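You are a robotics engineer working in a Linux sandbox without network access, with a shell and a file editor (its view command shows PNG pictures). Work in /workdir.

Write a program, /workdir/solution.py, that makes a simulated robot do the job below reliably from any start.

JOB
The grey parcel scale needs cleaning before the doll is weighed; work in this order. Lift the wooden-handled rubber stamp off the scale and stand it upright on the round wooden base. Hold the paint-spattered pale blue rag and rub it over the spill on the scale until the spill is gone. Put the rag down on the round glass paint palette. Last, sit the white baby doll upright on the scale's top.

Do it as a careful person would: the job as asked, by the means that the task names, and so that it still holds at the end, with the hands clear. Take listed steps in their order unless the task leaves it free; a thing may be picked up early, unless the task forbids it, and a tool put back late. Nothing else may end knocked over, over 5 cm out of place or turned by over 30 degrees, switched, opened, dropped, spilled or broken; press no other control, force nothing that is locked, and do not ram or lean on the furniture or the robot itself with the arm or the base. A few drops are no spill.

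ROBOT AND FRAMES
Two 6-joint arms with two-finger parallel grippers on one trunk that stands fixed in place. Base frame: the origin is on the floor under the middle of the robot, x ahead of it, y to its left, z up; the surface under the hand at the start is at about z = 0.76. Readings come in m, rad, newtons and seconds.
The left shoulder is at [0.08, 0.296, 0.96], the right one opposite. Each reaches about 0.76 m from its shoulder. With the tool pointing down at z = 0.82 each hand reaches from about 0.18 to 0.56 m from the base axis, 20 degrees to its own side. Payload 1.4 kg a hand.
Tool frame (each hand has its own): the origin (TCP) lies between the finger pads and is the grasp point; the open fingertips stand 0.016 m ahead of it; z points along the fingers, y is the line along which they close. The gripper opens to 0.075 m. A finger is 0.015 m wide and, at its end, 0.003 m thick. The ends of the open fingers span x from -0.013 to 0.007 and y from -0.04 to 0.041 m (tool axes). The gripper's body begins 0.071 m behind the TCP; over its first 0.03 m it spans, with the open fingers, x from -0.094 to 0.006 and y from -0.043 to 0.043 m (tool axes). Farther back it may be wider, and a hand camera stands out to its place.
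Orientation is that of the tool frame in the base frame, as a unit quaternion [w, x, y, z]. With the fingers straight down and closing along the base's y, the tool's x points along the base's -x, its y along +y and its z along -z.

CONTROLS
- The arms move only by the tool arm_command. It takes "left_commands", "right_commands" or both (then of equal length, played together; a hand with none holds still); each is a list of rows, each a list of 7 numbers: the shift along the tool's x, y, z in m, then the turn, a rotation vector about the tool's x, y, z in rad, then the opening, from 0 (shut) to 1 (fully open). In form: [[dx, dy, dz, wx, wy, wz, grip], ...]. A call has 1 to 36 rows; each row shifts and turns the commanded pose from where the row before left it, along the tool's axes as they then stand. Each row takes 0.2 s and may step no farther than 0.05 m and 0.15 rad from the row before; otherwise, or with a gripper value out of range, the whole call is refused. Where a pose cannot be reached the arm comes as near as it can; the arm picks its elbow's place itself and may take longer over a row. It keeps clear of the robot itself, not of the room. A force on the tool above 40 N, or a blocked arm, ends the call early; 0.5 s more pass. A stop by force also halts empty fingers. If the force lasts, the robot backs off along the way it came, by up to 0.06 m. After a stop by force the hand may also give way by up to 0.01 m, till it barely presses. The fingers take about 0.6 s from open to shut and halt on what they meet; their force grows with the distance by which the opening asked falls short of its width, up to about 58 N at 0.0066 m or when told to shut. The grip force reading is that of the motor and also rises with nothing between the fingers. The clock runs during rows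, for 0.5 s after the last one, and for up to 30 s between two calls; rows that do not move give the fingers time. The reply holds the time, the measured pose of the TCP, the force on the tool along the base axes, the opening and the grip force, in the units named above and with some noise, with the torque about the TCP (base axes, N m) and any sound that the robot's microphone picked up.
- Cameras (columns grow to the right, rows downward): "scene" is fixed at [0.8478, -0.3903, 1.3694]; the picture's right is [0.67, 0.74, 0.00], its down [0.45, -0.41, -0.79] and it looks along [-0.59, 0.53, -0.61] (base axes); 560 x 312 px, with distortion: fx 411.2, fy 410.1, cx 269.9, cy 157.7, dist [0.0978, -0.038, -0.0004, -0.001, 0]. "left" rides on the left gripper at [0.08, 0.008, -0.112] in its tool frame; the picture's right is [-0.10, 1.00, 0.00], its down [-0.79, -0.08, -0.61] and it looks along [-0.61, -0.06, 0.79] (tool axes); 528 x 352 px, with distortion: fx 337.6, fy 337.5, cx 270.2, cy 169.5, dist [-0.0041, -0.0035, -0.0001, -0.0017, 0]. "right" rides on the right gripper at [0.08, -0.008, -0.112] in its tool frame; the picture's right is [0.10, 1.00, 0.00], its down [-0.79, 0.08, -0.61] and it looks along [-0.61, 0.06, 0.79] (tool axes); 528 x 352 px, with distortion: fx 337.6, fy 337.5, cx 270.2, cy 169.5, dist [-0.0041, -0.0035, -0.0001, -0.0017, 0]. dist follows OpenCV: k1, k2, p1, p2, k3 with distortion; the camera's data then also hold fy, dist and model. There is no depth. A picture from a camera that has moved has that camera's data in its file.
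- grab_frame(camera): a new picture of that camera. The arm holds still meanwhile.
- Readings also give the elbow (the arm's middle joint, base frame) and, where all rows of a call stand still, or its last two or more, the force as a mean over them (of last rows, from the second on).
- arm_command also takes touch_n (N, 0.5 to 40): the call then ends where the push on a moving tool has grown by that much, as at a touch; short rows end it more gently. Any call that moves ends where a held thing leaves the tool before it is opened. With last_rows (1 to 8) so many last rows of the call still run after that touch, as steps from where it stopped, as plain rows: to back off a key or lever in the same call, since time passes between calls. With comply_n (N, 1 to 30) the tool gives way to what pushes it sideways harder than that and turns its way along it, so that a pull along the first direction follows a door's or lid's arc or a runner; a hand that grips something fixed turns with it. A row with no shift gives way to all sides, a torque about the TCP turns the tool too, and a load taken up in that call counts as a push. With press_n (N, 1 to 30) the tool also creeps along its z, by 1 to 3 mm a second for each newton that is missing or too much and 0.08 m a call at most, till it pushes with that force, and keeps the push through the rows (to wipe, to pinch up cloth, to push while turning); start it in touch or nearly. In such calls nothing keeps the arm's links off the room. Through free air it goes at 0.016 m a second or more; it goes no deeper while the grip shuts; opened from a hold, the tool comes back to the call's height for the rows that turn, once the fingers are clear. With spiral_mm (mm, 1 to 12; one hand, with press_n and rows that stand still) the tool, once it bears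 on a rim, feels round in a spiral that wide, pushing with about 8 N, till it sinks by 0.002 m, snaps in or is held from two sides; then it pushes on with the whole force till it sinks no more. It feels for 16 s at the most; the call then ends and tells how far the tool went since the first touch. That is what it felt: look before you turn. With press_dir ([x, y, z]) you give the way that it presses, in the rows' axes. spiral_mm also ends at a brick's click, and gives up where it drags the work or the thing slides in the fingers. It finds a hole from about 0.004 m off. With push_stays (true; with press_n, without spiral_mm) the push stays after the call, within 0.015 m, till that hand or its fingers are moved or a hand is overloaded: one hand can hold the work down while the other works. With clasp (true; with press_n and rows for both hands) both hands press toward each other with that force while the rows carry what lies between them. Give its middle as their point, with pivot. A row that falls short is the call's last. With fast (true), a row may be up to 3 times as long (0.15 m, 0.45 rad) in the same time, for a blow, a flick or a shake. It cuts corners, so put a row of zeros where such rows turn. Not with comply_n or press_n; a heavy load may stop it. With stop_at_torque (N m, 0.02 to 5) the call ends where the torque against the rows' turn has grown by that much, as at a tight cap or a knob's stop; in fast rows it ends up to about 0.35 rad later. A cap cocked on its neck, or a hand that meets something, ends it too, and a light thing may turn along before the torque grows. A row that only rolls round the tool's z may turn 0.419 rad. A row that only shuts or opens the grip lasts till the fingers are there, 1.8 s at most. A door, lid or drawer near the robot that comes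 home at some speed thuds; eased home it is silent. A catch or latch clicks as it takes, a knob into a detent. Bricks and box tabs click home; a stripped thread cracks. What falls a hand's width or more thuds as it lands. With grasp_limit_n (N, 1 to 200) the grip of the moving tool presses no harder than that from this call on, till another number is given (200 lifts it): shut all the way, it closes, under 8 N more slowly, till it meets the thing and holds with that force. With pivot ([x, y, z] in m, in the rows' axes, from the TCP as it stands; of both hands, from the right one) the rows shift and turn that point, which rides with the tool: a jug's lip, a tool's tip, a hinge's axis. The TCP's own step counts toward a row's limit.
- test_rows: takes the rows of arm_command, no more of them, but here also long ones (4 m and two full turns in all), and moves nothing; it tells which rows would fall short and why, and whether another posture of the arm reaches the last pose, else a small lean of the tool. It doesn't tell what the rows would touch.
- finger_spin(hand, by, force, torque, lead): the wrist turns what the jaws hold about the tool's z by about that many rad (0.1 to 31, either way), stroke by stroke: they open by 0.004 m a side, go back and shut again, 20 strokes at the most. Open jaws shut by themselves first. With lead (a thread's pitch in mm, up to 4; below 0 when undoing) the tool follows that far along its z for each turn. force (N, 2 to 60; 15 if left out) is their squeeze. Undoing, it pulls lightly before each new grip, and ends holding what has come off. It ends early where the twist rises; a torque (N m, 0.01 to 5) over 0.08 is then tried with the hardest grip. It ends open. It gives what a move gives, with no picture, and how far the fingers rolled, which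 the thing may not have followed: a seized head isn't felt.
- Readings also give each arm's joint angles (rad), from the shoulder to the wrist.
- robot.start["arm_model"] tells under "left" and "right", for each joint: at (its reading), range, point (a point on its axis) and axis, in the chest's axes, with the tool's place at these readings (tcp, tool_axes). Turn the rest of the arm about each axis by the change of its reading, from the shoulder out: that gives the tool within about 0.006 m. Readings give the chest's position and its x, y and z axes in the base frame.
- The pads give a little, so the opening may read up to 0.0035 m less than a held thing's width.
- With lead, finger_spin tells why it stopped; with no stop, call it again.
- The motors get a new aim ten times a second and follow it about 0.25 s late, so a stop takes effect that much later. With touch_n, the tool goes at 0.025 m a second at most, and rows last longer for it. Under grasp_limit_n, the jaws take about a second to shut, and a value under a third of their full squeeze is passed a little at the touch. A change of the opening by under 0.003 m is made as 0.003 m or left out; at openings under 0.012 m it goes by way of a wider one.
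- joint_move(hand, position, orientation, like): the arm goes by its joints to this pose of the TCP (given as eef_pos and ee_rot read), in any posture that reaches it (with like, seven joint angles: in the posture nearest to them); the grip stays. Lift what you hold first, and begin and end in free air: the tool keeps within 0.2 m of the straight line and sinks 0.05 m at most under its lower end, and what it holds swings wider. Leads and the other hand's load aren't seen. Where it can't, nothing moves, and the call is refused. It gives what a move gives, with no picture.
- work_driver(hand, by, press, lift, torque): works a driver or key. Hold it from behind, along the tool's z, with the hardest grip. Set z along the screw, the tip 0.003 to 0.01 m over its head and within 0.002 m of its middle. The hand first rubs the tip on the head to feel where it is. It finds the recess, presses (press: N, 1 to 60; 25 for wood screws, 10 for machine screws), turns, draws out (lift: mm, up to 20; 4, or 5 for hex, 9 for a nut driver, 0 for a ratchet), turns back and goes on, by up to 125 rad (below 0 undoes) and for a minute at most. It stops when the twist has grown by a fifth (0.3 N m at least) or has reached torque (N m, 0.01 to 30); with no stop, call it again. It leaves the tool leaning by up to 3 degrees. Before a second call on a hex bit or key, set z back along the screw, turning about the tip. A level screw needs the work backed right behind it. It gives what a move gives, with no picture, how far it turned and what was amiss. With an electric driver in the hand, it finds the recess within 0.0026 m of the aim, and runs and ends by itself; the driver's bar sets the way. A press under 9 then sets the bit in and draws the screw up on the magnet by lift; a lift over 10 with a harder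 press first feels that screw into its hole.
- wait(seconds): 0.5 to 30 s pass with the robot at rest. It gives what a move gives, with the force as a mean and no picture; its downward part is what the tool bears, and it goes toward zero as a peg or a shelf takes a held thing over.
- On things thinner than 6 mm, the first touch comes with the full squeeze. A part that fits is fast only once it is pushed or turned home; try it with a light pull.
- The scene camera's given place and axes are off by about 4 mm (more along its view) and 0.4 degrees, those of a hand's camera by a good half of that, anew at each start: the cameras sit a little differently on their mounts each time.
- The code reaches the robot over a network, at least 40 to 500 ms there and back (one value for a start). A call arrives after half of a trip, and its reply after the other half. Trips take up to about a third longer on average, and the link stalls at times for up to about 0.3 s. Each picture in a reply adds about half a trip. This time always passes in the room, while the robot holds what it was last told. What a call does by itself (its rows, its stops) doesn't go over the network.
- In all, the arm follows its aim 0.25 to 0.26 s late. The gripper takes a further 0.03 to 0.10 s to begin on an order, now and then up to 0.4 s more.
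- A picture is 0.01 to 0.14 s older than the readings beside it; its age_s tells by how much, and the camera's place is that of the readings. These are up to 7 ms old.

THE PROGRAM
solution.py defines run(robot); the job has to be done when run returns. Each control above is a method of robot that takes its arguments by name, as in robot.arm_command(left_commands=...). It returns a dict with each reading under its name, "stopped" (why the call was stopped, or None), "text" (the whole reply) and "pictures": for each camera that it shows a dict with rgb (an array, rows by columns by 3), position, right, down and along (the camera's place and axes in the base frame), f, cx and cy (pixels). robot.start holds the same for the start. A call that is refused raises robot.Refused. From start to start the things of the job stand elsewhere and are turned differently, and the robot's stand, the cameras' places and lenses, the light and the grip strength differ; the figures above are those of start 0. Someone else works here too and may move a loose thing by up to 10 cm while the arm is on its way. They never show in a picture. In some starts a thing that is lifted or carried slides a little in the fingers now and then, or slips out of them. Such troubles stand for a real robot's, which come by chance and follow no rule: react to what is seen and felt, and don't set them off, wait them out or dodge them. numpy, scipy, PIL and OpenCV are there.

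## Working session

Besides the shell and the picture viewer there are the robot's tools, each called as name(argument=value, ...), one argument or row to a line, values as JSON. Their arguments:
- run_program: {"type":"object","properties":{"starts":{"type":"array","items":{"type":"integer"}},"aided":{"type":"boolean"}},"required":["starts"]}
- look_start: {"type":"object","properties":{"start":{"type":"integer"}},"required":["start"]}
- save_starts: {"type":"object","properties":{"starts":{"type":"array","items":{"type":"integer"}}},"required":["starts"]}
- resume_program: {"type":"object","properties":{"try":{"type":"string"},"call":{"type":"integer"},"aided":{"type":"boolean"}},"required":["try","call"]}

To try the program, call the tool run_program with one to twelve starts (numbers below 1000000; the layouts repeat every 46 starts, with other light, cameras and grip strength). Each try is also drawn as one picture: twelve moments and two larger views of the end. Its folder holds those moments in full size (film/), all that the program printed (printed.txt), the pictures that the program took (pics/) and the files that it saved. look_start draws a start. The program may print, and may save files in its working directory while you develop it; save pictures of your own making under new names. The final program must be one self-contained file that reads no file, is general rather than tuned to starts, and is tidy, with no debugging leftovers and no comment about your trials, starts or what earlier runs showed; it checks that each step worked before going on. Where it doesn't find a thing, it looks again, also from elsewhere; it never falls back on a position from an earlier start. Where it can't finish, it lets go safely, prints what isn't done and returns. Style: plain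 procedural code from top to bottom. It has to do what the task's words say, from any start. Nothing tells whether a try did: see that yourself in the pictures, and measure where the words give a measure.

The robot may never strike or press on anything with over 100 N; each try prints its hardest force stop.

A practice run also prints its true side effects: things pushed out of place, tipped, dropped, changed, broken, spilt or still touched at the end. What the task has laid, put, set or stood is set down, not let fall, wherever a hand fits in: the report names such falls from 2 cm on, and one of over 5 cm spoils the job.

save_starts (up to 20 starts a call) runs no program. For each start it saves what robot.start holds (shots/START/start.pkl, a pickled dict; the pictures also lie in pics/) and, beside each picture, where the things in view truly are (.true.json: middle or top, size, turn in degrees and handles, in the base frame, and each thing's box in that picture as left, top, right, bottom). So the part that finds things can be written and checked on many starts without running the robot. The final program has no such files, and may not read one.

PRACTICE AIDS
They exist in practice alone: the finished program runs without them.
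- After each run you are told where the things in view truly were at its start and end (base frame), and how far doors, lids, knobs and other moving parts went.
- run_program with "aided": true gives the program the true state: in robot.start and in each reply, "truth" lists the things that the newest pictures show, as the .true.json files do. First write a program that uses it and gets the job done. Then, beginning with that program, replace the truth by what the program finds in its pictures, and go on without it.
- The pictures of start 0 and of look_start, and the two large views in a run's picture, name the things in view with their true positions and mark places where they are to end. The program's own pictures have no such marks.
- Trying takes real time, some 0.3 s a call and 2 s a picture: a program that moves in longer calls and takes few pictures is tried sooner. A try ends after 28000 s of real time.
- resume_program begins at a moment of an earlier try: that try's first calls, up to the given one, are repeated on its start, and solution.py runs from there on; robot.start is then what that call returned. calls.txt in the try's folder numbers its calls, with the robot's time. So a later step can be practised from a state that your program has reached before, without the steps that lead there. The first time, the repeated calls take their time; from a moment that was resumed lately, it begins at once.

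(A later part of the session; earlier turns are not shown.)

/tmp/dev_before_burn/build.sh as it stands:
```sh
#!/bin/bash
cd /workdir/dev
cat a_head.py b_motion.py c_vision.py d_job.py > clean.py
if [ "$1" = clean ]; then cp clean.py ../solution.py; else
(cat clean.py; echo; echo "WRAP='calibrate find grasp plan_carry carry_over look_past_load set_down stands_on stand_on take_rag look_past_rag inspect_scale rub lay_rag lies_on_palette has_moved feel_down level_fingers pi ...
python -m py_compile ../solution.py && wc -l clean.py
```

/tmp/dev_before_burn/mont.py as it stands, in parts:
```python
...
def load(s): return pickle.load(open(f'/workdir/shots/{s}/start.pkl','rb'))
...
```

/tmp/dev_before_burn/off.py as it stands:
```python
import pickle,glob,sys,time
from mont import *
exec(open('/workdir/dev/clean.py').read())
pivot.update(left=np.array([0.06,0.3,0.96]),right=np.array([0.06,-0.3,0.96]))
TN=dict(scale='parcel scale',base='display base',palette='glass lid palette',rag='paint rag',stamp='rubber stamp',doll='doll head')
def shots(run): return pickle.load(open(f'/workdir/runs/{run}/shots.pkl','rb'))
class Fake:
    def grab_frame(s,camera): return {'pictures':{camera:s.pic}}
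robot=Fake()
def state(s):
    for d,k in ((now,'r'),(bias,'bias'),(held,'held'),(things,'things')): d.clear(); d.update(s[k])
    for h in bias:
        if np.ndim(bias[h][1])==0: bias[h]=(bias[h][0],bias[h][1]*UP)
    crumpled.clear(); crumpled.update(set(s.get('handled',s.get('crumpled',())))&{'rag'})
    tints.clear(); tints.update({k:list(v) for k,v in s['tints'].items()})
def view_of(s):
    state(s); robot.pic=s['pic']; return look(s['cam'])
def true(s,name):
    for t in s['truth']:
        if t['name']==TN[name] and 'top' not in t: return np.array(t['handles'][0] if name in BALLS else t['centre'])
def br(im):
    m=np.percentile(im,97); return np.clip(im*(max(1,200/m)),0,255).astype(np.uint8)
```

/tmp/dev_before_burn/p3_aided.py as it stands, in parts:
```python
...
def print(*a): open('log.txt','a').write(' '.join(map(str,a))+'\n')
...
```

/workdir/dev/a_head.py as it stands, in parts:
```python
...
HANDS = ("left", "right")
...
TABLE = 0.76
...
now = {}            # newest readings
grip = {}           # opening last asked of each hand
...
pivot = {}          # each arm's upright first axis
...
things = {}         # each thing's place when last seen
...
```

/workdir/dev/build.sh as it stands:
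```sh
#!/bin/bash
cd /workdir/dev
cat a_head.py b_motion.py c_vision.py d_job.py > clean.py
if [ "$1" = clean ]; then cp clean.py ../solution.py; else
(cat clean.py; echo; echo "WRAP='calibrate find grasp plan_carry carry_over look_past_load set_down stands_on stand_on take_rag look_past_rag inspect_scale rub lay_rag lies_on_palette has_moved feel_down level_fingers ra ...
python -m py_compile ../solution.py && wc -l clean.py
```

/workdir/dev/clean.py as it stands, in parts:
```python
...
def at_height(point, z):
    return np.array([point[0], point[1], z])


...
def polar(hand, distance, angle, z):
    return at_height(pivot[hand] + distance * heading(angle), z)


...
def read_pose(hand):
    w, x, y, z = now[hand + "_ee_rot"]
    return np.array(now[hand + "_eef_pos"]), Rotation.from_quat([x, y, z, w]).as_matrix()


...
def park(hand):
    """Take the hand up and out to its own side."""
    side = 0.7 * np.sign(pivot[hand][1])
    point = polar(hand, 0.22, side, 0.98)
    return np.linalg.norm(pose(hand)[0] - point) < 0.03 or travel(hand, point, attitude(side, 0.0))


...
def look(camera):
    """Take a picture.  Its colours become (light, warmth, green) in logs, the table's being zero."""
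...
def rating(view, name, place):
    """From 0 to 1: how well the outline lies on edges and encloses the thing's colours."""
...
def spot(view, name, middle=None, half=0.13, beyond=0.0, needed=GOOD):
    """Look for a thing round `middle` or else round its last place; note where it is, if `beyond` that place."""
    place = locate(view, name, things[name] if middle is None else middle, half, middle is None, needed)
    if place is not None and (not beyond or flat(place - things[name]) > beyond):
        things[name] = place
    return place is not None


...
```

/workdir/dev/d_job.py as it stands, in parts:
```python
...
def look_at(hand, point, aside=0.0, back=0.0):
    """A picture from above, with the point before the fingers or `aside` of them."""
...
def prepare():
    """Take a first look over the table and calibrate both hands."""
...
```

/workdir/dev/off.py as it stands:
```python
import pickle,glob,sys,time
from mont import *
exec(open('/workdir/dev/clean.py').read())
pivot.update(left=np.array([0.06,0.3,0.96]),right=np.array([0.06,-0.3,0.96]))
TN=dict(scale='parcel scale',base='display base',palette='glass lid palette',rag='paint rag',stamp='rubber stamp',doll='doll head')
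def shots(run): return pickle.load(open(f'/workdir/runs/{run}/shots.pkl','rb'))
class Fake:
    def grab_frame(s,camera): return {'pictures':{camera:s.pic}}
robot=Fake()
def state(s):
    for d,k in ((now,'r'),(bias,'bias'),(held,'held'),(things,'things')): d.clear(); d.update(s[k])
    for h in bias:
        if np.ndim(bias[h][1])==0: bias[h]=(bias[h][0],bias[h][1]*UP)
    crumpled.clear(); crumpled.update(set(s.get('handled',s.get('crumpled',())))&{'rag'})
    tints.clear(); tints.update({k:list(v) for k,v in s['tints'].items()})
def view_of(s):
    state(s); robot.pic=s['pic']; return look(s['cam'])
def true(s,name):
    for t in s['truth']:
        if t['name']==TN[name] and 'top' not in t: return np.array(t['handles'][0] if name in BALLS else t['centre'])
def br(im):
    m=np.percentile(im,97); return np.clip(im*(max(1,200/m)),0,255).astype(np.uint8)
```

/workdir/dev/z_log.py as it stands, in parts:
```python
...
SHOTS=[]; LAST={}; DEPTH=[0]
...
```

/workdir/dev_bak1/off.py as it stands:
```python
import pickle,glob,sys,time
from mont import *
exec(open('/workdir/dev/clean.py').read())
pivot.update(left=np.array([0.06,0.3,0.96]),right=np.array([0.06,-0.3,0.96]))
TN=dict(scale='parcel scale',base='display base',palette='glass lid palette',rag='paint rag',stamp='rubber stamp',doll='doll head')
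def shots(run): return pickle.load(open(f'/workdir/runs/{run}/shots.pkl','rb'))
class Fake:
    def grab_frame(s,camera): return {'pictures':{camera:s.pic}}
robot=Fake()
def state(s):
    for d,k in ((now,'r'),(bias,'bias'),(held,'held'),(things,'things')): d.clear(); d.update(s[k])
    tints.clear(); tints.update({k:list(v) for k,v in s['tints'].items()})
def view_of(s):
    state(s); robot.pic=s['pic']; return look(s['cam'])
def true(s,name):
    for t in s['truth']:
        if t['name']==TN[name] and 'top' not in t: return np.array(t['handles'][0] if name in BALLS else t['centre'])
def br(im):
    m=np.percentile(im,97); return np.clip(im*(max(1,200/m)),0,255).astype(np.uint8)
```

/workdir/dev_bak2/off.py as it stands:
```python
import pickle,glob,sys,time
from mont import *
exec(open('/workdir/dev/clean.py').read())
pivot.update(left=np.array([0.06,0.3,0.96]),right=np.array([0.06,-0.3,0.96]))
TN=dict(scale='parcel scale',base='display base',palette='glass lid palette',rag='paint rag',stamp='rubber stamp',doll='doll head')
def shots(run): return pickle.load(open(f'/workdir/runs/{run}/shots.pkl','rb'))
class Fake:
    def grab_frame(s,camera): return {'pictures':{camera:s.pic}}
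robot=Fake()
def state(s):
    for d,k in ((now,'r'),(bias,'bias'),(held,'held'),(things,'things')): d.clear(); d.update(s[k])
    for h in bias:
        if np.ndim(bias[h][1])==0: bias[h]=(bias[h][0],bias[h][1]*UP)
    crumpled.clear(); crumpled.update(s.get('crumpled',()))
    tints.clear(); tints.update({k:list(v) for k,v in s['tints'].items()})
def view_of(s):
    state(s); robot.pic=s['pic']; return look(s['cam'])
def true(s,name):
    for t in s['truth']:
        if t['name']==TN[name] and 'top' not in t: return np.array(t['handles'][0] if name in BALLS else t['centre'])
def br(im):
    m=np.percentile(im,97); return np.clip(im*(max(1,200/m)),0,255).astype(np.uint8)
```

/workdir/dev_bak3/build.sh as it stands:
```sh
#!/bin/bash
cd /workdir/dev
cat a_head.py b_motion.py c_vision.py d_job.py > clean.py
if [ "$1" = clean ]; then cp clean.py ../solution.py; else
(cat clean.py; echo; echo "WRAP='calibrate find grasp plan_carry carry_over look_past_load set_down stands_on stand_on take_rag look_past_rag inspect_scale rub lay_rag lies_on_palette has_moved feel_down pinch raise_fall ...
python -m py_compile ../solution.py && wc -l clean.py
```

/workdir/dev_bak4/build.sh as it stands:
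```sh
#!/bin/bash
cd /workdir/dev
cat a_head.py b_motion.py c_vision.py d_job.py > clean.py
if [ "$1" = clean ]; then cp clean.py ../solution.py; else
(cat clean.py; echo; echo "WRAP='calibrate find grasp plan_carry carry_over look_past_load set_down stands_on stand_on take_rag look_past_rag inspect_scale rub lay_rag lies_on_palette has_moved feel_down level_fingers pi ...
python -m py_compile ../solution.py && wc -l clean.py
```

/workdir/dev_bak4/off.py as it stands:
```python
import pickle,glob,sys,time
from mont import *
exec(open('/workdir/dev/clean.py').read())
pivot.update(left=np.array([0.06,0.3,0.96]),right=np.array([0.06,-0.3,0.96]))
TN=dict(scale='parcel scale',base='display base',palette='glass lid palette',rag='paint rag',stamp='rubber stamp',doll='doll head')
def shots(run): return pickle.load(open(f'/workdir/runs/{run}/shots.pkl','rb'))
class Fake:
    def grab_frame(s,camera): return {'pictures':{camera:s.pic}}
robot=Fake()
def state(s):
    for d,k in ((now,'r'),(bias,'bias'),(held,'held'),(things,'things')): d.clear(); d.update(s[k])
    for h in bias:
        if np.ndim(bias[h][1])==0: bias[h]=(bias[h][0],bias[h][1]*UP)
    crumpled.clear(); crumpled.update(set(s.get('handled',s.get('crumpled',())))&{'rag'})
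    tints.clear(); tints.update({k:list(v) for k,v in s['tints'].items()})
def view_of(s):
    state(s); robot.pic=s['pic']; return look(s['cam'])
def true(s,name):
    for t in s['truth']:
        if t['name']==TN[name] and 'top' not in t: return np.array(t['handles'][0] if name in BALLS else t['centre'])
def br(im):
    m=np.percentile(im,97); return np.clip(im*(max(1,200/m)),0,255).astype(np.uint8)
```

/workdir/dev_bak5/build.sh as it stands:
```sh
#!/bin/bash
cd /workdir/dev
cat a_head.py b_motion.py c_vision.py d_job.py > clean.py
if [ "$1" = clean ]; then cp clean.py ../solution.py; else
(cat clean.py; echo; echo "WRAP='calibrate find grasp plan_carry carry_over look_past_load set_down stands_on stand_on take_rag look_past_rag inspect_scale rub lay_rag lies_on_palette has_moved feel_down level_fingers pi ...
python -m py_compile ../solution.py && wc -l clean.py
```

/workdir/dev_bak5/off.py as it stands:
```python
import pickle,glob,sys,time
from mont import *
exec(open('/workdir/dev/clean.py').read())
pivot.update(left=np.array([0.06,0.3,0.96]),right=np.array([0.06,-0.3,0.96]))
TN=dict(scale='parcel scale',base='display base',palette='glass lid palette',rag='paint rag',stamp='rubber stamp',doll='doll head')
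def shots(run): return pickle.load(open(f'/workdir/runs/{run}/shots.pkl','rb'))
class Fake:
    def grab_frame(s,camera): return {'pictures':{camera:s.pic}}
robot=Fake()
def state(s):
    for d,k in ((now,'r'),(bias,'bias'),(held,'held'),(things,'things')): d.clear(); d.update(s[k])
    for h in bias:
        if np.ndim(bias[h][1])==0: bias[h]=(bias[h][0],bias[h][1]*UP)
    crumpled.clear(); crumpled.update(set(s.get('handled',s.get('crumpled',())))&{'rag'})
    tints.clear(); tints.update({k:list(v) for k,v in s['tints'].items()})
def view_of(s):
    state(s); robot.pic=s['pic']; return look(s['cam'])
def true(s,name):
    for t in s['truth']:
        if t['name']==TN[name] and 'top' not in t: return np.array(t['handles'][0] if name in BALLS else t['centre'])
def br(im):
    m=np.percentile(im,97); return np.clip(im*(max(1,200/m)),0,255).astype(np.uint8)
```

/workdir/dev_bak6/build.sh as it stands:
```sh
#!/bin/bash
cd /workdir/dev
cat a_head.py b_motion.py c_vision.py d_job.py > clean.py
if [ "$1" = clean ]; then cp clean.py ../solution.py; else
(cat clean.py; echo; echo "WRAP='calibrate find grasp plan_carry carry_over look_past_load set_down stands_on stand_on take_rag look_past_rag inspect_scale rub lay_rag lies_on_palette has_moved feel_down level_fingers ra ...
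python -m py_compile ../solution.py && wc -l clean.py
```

View /workdir/dev/m3.png

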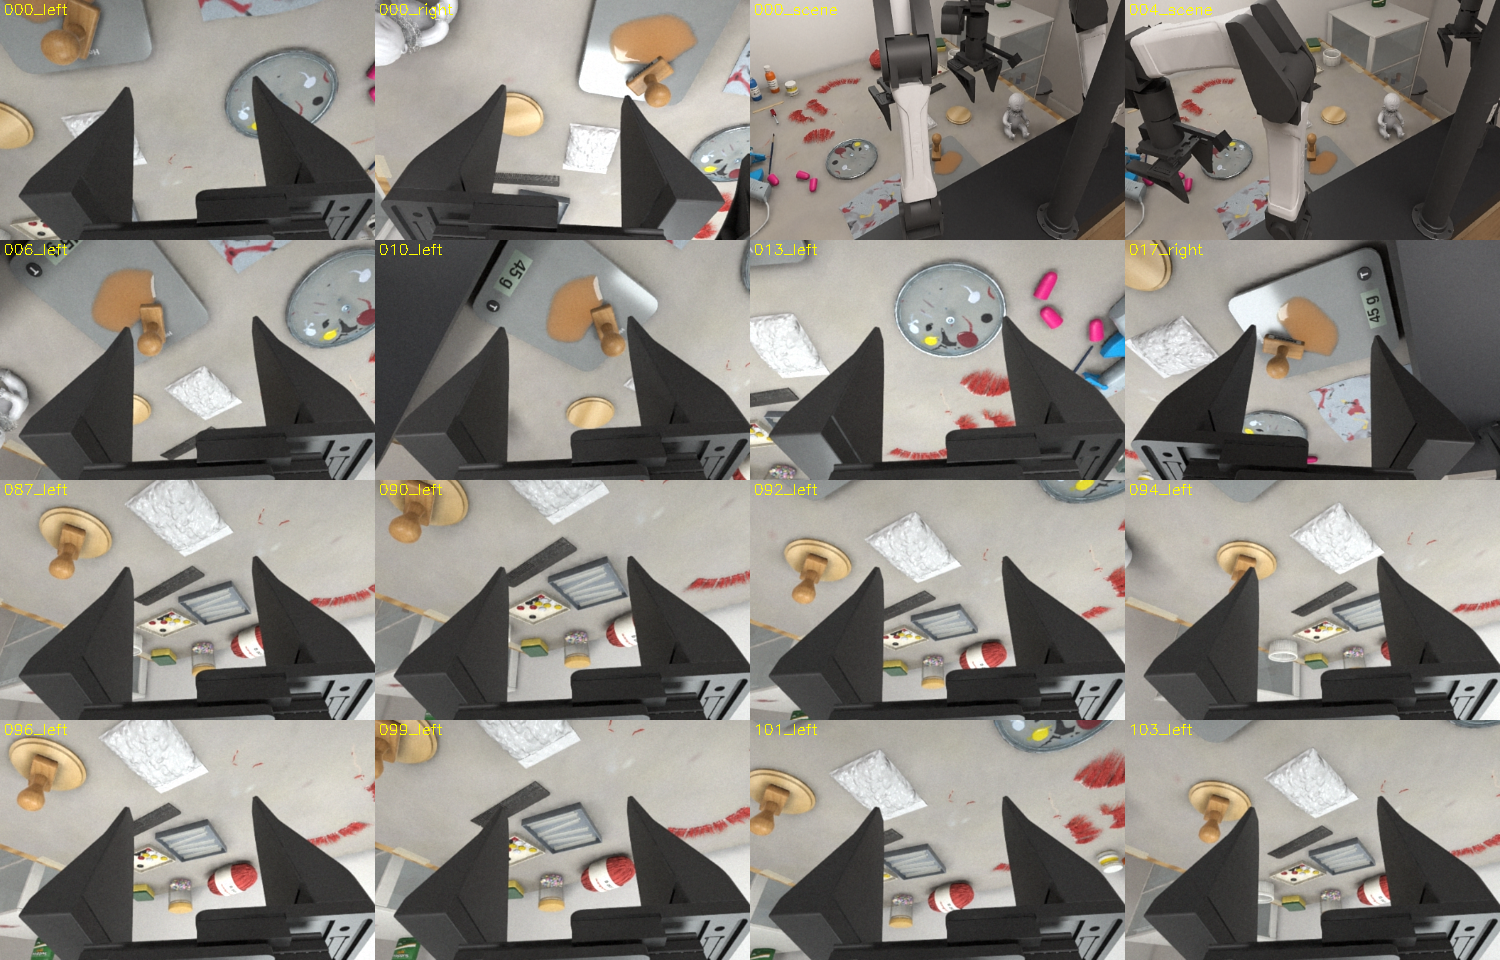

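View /workdir/runs/054_start5001/film.png

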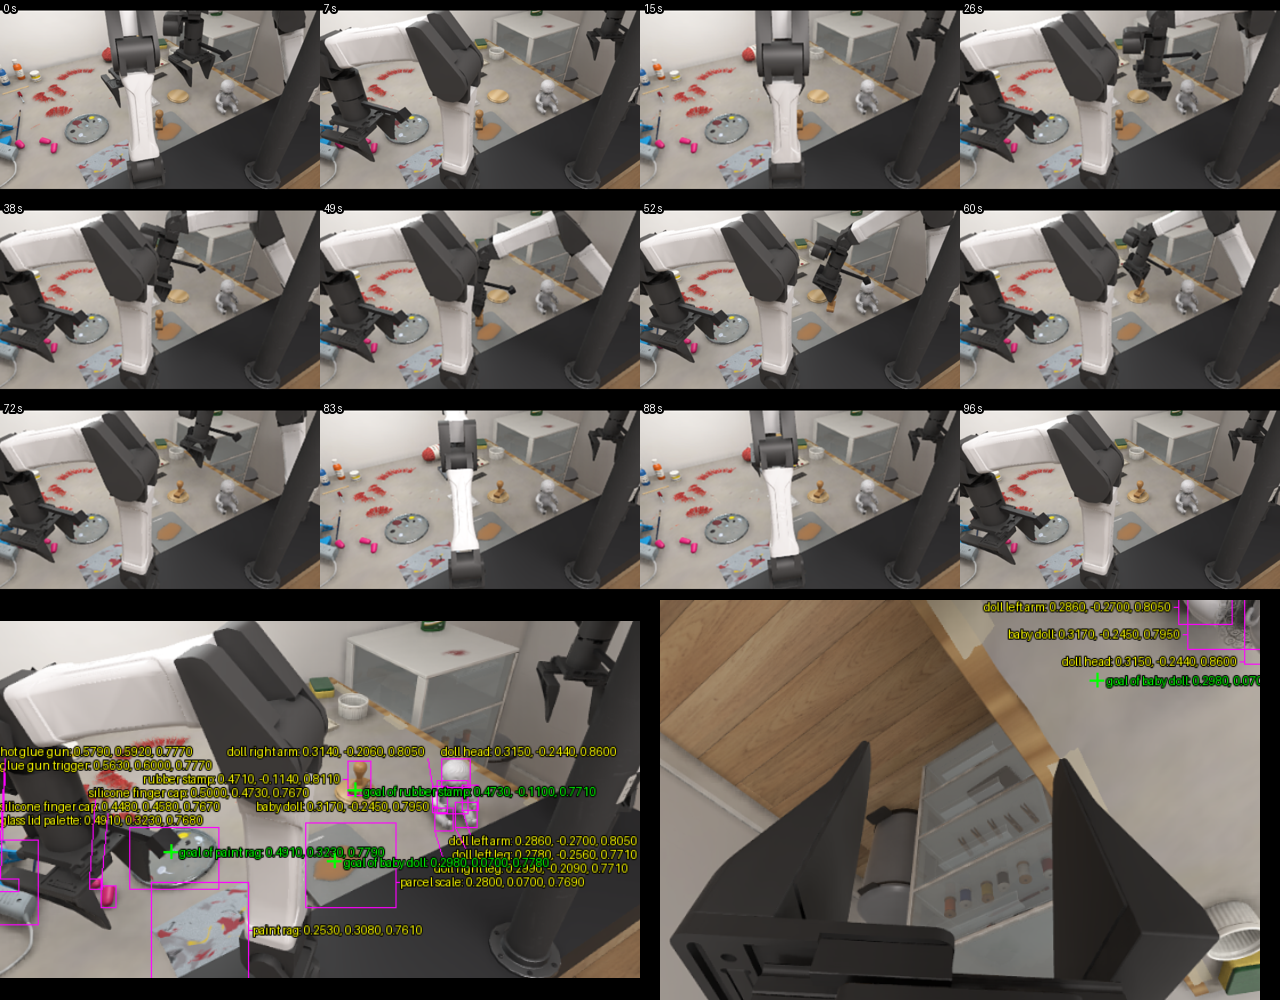

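```bash
cd /workdir/dev; cp ../solution.py ../solution_clean_v3.py; mkdir -p ../dev_bak7; cp a_head.py b_motion.py c_vision.py d_job.py z_log.py build.sh ../dev_bak7/; ./build.sh
```

```text
1199 clean.py
```

run_program(
  starts=[5001],
  aided=true,
)

```text
start 5001: the program ran to its end; ended at 245 s after 210 calls; force stops 0; side effects: none; picture: runs/055_start5001/film.png
truly, at the start (base frame, m): rubber stamp middle [0.339, 0.083, 0.817], turned -34.0 degrees; display base top [0.473, -0.11, 0.771], turned 117.0 degrees; paint rag middle [0.253, 0.308, 0.761], its own corners [[0.143, 0.401, 0.761], [0.158, 0.204, 0.761], [0.356, 0.218, 0.761], [0.341, 0.415, 0.761]], 100% lying open; glass lid palette middle [0.491, 0.323, 0.768], turned -76.0 degrees; baby doll middle [0.317, -0.245, 0.795], turned 67.0 degrees; parcel scale pan top [0.298, 0.07, 0.778], turned -90.0 degrees; parcel scale middle [0.28, 0.07, 0.769], turned -90.0 degrees; doll head middle [0.315, -0.244, 0.86], turned to 0.0 degrees (shut 0.0, open 90.0); doll right arm middle [0.314, -0.206, 0.805], turned to -0.0 degrees (shut 0.0, open 60.0); doll right leg middle [0.299, -0.209, 0.771], turned to 0.0 degrees (shut 0.0, open 80.0); doll left arm middle [0.286, -0.27, 0.805], turned to -0.0 degrees (shut 0.0, open 60.0); moss bag middle [0.529, 0.04, 0.77]; display base middle [0.473, -0.11, 0.766], turned 117.0 degrees; doll left leg middle [0.278, -0.256, 0.771], turned to 0.0 degrees (shut 0.0, open 80.0); glue trimming middle [0.602, 0.138, 0.761], its own corners [[0.588, 0.151, 0.761], [0.603, 0.132, 0.761], [0.614, 0.13, 0.761], [0.615, 0.137, 0.761]], 100% lying open; silicone finger cap middle [0.448, 0.458, 0.767], turned 161.0 degrees
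truly, at the end (base frame, m): rubber stamp middle [0.467, -0.113, 0.811], turned -64.0 degrees; display base top [0.473, -0.11, 0.771], turned 117.0 degrees; paint rag middle [0.491, 0.342, 0.786], its own corners [[0.433, 0.317, 0.774], [0.491, 0.289, 0.776], [0.549, 0.381, 0.77], [0.483, 0.405, 0.769]], 27% lying open; glass lid palette middle [0.491, 0.323, 0.768], turned -76.0 degrees; baby doll middle [0.289, 0.072, 0.813], turned 62.0 degrees; parcel scale pan top [0.298, 0.07, 0.778], turned -90.0 degrees; silicone finger cap middle [0.448, 0.458, 0.767], turned 161.0 degrees; silicone finger cap middle [0.5, 0.473, 0.767], turned -137.0 degrees; doll right arm middle [0.289, 0.111, 0.823], turned to -0.0 degrees (shut 0.0, open 60.0); doll right leg middle [0.274, 0.109, 0.789], turned to -0.0 degrees (shut 0.0, open 80.0); doll head middle [0.287, 0.073, 0.878], turned to -0.0 degrees (shut 0.0, open 90.0); silicone finger cap middle [0.53, 0.551, 0.767], turned -161.0 degrees; doll left arm middle [0.257, 0.05, 0.823], turned to -0.0 degrees (shut 0.0, open 60.0); doll left leg middle [0.25, 0.064, 0.789], turned to 0.0 degrees (shut 0.0, open 80.0); glue gun trigger middle [0.563, 0.6, 0.777], turned to -0.0 degrees (shut 0.0, open 17.0); parcel scale middle [0.28, 0.07, 0.769], turned -90.0 degrees
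truly, parts that move: doll head turns from 0 (shut) to 90 (open) degrees: 0 at the start, 0 to 0 on the way, -0 at the end; doll right arm turns from 0 (shut) to 60 (open) degrees: -0 at the start, -0 to -0 on the way, -0 at the end; doll right leg turns from 0 (shut) to 80 (open) degrees: 0 at the start, 0 to 0 on the way, -0 at the end; doll left arm turns from 0 (shut) to 60 (open) degrees: -0 at the start, -0 to -0 on the way, -0 at the end; doll left leg turns from 0 (shut) to 80 (open) degrees: 0 at the start, 0 to 0 on the way, 0 at the end; glue gun trigger turns from 0 (shut) to 17 (open) degrees: -0 at the start, -0 to -0 on the way, -0 at the end; parcel scale tare button slides from 0 (shut) to 2 (open) mm: -0 at the start, -0 to -0 on the way, -0 at the end
Done: find the things
Done: stand the stamp on the wooden base
Done: wipe the spill off the scale
Done: put the rag on the palette
Done: sit the doll on the scale
```

```bash
cd /workdir/dev; cp clean.py ../solution.py; head -60 ../runs/055_start5001/log.txt | cut -c1-200; echo ...; grep -n -A30 "> take_rag" ../runs/055_start5001/log.txt | head -50 | cut -c1-200
```

```text
   7.4 MISS scale #0 scene  r [0] other 0.27 shift None err None 0.8s
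   7.4 spot base #0 scene [0.469, -0.111, 0.772, -0.087] r [0.88] other 0.31 shift None err [-4 -1  6] 0.1s
   7.4 spot palette #0 scene [0.479, 0.321, 0.773, -0.058] r [0.49] other 0.12 shift None err [-12  -2   5] 0.1s
   7.4 MISS rag #0 scene  r [0] other 0.12 shift None err None 0.3s
   7.4 spot doll #0 scene [0.315, -0.248, 0.86, -0.0] r [0.85] other 0.49 shift None err [ 0 -4  0] 0.4s
   7.4 > calibrate left
   7.4  > find scale left
  12.0   spot scale #1 left [0.273, 0.066, 0.777, 0.036] r [0.68] other 0.44 shift None err [-7 -4  8] 2.6s
  16.2   spot scale #2 left [0.275, 0.071, 0.775, 0.018] r [0.74] other 0.4 shift [ 3  5 -2] err [-5  1  6] 1.7s
  16.2  < find view 
  16.2 < calibrate True bias [-3.1 -0.  -0. ] [0.0, 0.0, 0.003]
  16.2 > find palette left
  20.2  spot palette #3 left [0.482, 0.329, 0.773, -0.079] r [0.58] other 0.0 shift [4 8 0] err [-9  6  5] 0.2s
  20.2 < find view 
  22.5 > calibrate right
  22.5  > find scale right
  26.1   spot scale #4 right [0.28, 0.075, 0.776, 6.225] r [0.78] other 0.48 shift [ 5  4 -2] err [0 5 7] 1.7s
  26.1  < find view 
  26.1 < calibrate True bias [ 2.7  2.5 -4.5] [0.002, -0.008, 0.002]
  26.1 > find doll right
  30.4  spot doll #5 right [0.325, -0.248, 0.853, -0.0] r [0.68] other None shift [ 9  0 -7] err [10 -4 -7] 0.6s
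  30.4 < find view 
  30.4 > stand_on right stamp base 0.025
  30.4  > find base right
  32.8   spot base #6 right [0.471, -0.115, 0.774, -0.166] r [0.81] other -0.03 shift [ 2 -4  2] err [-2 -5  8] 0.2s
  32.8  < find view 
  32.8  > find stamp right
  34.8   spot stamp #7 right [0.337, 0.089, 0.838, 0.0] r [1.0] other 0.35 shift [44 17 -1] err [-2  6 -1] 0.5s
  36.3   BRACKET right 3 0.001
  36.3   spot stamp #8 right [0.339, 0.087, 0.838, -0.0] r [0.99] other None shift [ 2 -1  0] err [ 0  4 -1] 0.4s
  36.3  < find view 
  36.3  > plan_carry right stamp base
  36.3  < plan_carry (0.279,<(3, 3)>) tcp [0.263, -0.012, 0.974] op 0.0749 0.1 Fz -4.5
  36.3  > grasp right stamp <(3, 3)>
  39.7   spot stamp #9 right [0.34, 0.085, 0.846, -0.0] r [1.01] other None shift [ 1 -2  7] err [1 2 7] 0.5s
  43.2   spot stamp #10 right [0.338, 0.086, 0.846, -0.0] r [1.03] other None shift [-2  1  0] err [-1  3  7] 0.5s
  47.0   spot stamp #11 right [0.335, 0.087, 0.846, 0.0] r [1.0] other None shift [-3  0  1] err [-4  4  7] 0.6s
  50.3  < grasp True tcp [0.335, 0.083, 0.839] op 0.0297 27.1 Fz 0.2 rubber stamp:[0.341, 0.082, 0.817] tilt 0 baby doll:[0.317, -0.245, 0.795] tilt 0
  50.3  > carry_over right base 0.279 [-0.004, -0.004, 0.001]
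  52.4   > look_past_load right base 0.279 0.861
  54.9    spot base #12 right [0.477, -0.107, 0.791, 0.009] r [0.86] other -0.02 shift [ 6  8 17] err [ 4  3 25] 0.2s
  54.9    > has_moved base
  54.9     spot base #13 scene [0.47, -0.102, 0.772, -1.262] r [0.48] other 0.21 shift [-1 13 -2] err [-3  8  6] 0.1s
  54.9    < has_moved False 
  54.9   < look_past_load True tcp [0.329, -0.066, 0.865] op 0.0297 27.3 Fz -1.0
  58.7   > has_moved base
  58.7    spot base #14 scene [0.469, -0.109, 0.772, -0.018] r [0.74] other 0.05 shift [-3  6 -2] err [-4  1  6] 0.1s
  58.7   < has_moved False 
  58.7  < carry_over True tcp [0.465, -0.117, 0.861] op 0.0297 27.8 Fz -1.6 rubber stamp:[0.465, -0.115, 0.842] tilt 1 baby doll:[0.317, -0.245, 0.795] tilt 0
  58.7  > set_down right
  58.7   > feel_down right 0.801
  69.5   < feel_down True tcp [0.467, -0.116, 0.83] op 0.0297 28.0 Fz 6.4
  72.9  < set_down None tcp [0.447, -0.125, 0.885] op 0.0746 0.0 Fz -2.4 rubber stamp:[0.467, -0.113, 0.811] tilt 0 baby doll:[0.317, -0.245, 0.795] tilt 0
  72.9  > stands_on right stamp base 0.025
  72.9   > find base right
  75.3    spot base #15 right [0.474, -0.114, 0.775, -0.061] r [0.62] other 0.17 shift [3 1 1] err [ 1 -4  9] 0.2s
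  75.3   < find view 
  75.3   spot stamp #15 right [0.475, -0.113, 0.827, 0.0] r [0.98] other 0.56 shift [ 8  2 -3] err [ 8  0 -6] 0.3s
  75.3  < stands_on True tcp [0.375, -0.158, 0.979] op 0.0746 0.1 Fz -1.7
  75.3 < stand_on True tcp [0.375, -0.158, 0.979] op 0.0746 0.1 Fz -1.7
...
61:  78.8 > take_rag left
62-  78.8  > find rag left
63-  81.5   MISS rag #16 left  r [0] other 0.08 shift None err None 0.2s
64-  83.5   spot rag #17 left [0.784, -0.061, 0.762, 1.506] r [0.54] other -0.02 shift None err [ 531 -369    1] 0.2s
65-  85.3   MISS rag #18 left  r [0] other 0.34 shift None err None 0.2s
66-  86.7   MISS rag #19 left  r [0] other 0.35 shift None err None 0.2s
67-  88.6   MISS rag #20 left  r [0] other 0.17 shift None err None 0.2s
68-  90.0   spot rag #21 left [0.823, -0.007, 0.762, 1.503] r [0.46] other 0.22 shift [39 54  0] err [ 570 -315    1] 0.2s
69-  91.6   MISS rag #22 left  r [0] other 0.26 shift None err None 0.2s
70-  93.2   MISS rag #23 left  r [0] other 0.26 shift None err None 0.2s
71-  95.0   spot rag #24 left [0.788, -0.062, 0.762, 1.502] r [0.41] other 0.14 shift [-35 -55   0] err [ 535 -370    1] 0.2s
72-  96.6   MISS rag #25 left  r [0] other 0.36 shift None err None 0.2s
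73-  98.2   MISS rag #26 left  r [0] other 0.29 shift None err None 0.2s
74- 100.0   MISS rag #27 left  r [0] other 0.18 shift None err None 0.2s
75- 101.4   spot rag #28 left [0.823, -0.006, 0.762, 1.504] r [0.44] other 0.18 shift [35 56  0] err [ 570 -314    1] 0.2s
76- 102.8   MISS rag #29 left  r [0] other 0.19 shift None err None 0.2s
77- 105.3   spot rag #30 left [0.256, 0.304, 0.762, 0.165] r [0.49] other None shift [-567  310    0] err [ 3 -4  1] 0.2s
78- 107.0   spot rag #31 left [0.251, 0.309, 0.763, 0.061] r [0.5] other 0.33 shift [-5  5  1] err [-2  1  2] 0.2s
79- 107.0  < find view 
80- 109.7  spot rag #32 left [0.252, 0.308, 0.764, 0.049] r [0.55] other 0.22 shift [ 1 -1  1] err [-1  0  3] 0.3s
81- 111.4  > has_moved rag
82- 111.4   MISS rag #33 scene  r [0] other 0.14 shift None err None 0.2s
83- 111.4  < has_moved False 
84- 111.4  > feel_down left 0.750
85- 118.2  < feel_down True tcp [0.255, 0.309, 0.78] op 0.0601 0.0 Fz 15.0
86- 118.2  > level_fingers left
87- 119.0  < level_fingers None tcp [0.255, 0.309, 0.78] op 0.0601 0.0 Fz 15.4
88- 119.0  MOVED paint rag [0.253 0.308 0.761] -> [0.249 0.307 0.766] None None
89- 124.2 < take_rag True tcp [0.249, 0.307, 0.946] op 0.002 54.9 Fz -2.9
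90- 125.0 > inspect_scale right
91- 125.0  > find scale right
```

```bash
cd /workdir/dev; cat > t_5001.py <<'E'
from off import *
import json,os
S=shots('055_start5001'); B=[s for s in S if len(s['bias'])==2][0]
d='/workdir/runs/054_start5001/pics/'
def pic(f):
    c=json.load(open(d+f+'.json')); c['rgb']=cv2.imread(d+f+'.png')[...,::-1].copy(); return c
things.clear(); robot.pic=pic('004_scene'); v=look('scene')
for n in ("scale","base","palette","rag","doll"): print(n,spot(v,n,np.array([0.42,0.05,TABLE]),0.42),np.round(things.get(n,0),3))
rag=things.get('rag')
state(B); things['rag']=rag
cam=np.array([0.08,0.008,-0.112])
s0=[s for s in S if s['cam']=='left'][0]; state(s0); P0,A0=read_pose('left'); C0=np.array([s0['pic'][k] for k in('right','down','along')]).T; Rc=A0.T@C0; tc=A0.T@(np.array(s0['pic']['position'])-P0)
state(B); things['rag']=rag
for f in '083 085 087 090 092 094 096 099 101 103'.split():
    p=robot.pic=pic(f+'_left'); C=np.array([p[k] for k in('right','down','along')]).T; A=C@Rc.T; u,_,w=np.linalg.svd(A); A=u@w
    q=Rotation.from_matrix(A).as_quat(); now['left_ee_rot']=[q[3],*q[:3]]; now['left_eef_pos']=np.array(p['position'])-A@tc; now['left_opening']=0.075
    v=look('left'); ok=spot(v,'rag'); print(f,np.round(now['left_eef_pos'],3),ok,np.round(things['rag'],3),round(rating(v,'rag',things['rag']),2))
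E
python t_5001.py
```

```text
scale False 0
base True [ 0.469 -0.111  0.772 -0.087]
palette True [ 0.479  0.321  0.773 -0.058]
rag False 0
doll True [ 0.315 -0.248  0.86  -0.   ]Traceback (most recent call last):
  File "/workdir/dev/t_5001.py", line 17, in <module>
    v=look('left'); ok=spot(v,'rag'); print(f,np.round(now['left_eef_pos'],3),ok,np.round(things['rag'],3),round(rating(v,'rag',things['rag']),2))
                       ~~~~^^^^^^^^^
  File "<string>", line 682, in spot
  File "<string>", line 663, in locate
  File "<string>", line 527, in flat_guesses
  File "<string>", line 92, in at_height
TypeError: 'NoneType' object is not subscriptable
```

```bash
cd /workdir/dev; cat > f_search.py <<'E'

def _run(r):
    global robot
    robot = r
    for record in (now, held, bias, tints, things, overview, crumpled):
        record.clear()
    now.update(robot.start)
    for hand in HANDS:
        grip[hand] = 1.0
        pivot[hand] = at_height(robot.start["arm_model"][hand]["point"][0], now["chest position"][2])
    prepare()
    for hand, other in (("right", "left"), ("left", "right")):
        park(other)
        side = np.sign(pivot[hand][1])
        for distance, angles in ((0.22, (0.4, -0.1, -0.55)), (0.34, (-0.95, -0.5, 0.0, 0.5)), (0.52, (0.25, -0.2, -0.6, -1.0))):
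            for angle in angles:
                place = polar(hand, distance, side * angle, TABLE)
                look_at(hand, place); SHOTS[-1]['search'] = place
E
./build.sh f_search.py; cd ../runs/054_start5035; ls pics/*.png | xargs -n1 basename | tr '\n' ' '
```

```text
1199 clean.py
000_left.png 000_right.png 000_scene.png 004_scene.png 007_left.png 010_left.png 014_right.png 018_right.png 020_right.png 023_right.png 025_right.png 030_right.png 033_right.png 036_right.png 042_right.png 044_right.png 050_right.png 051_scene.png 055_scene.png 076_right.png 081_left.png 085_left.png 088_scene.png 111_right.png 114_right.png 119_left.png 124_scene.png 147_right.png 151_right.png 155_left.png 161_scene.png 179_right.png 182_right.png 185_left.png 190_scene.png 198_left.png 202_right.png 205_right.png 209_right.png 211_right.png 214_right.png 220_right.png 221_scene.png 225_scene.png 243_right.png 
```

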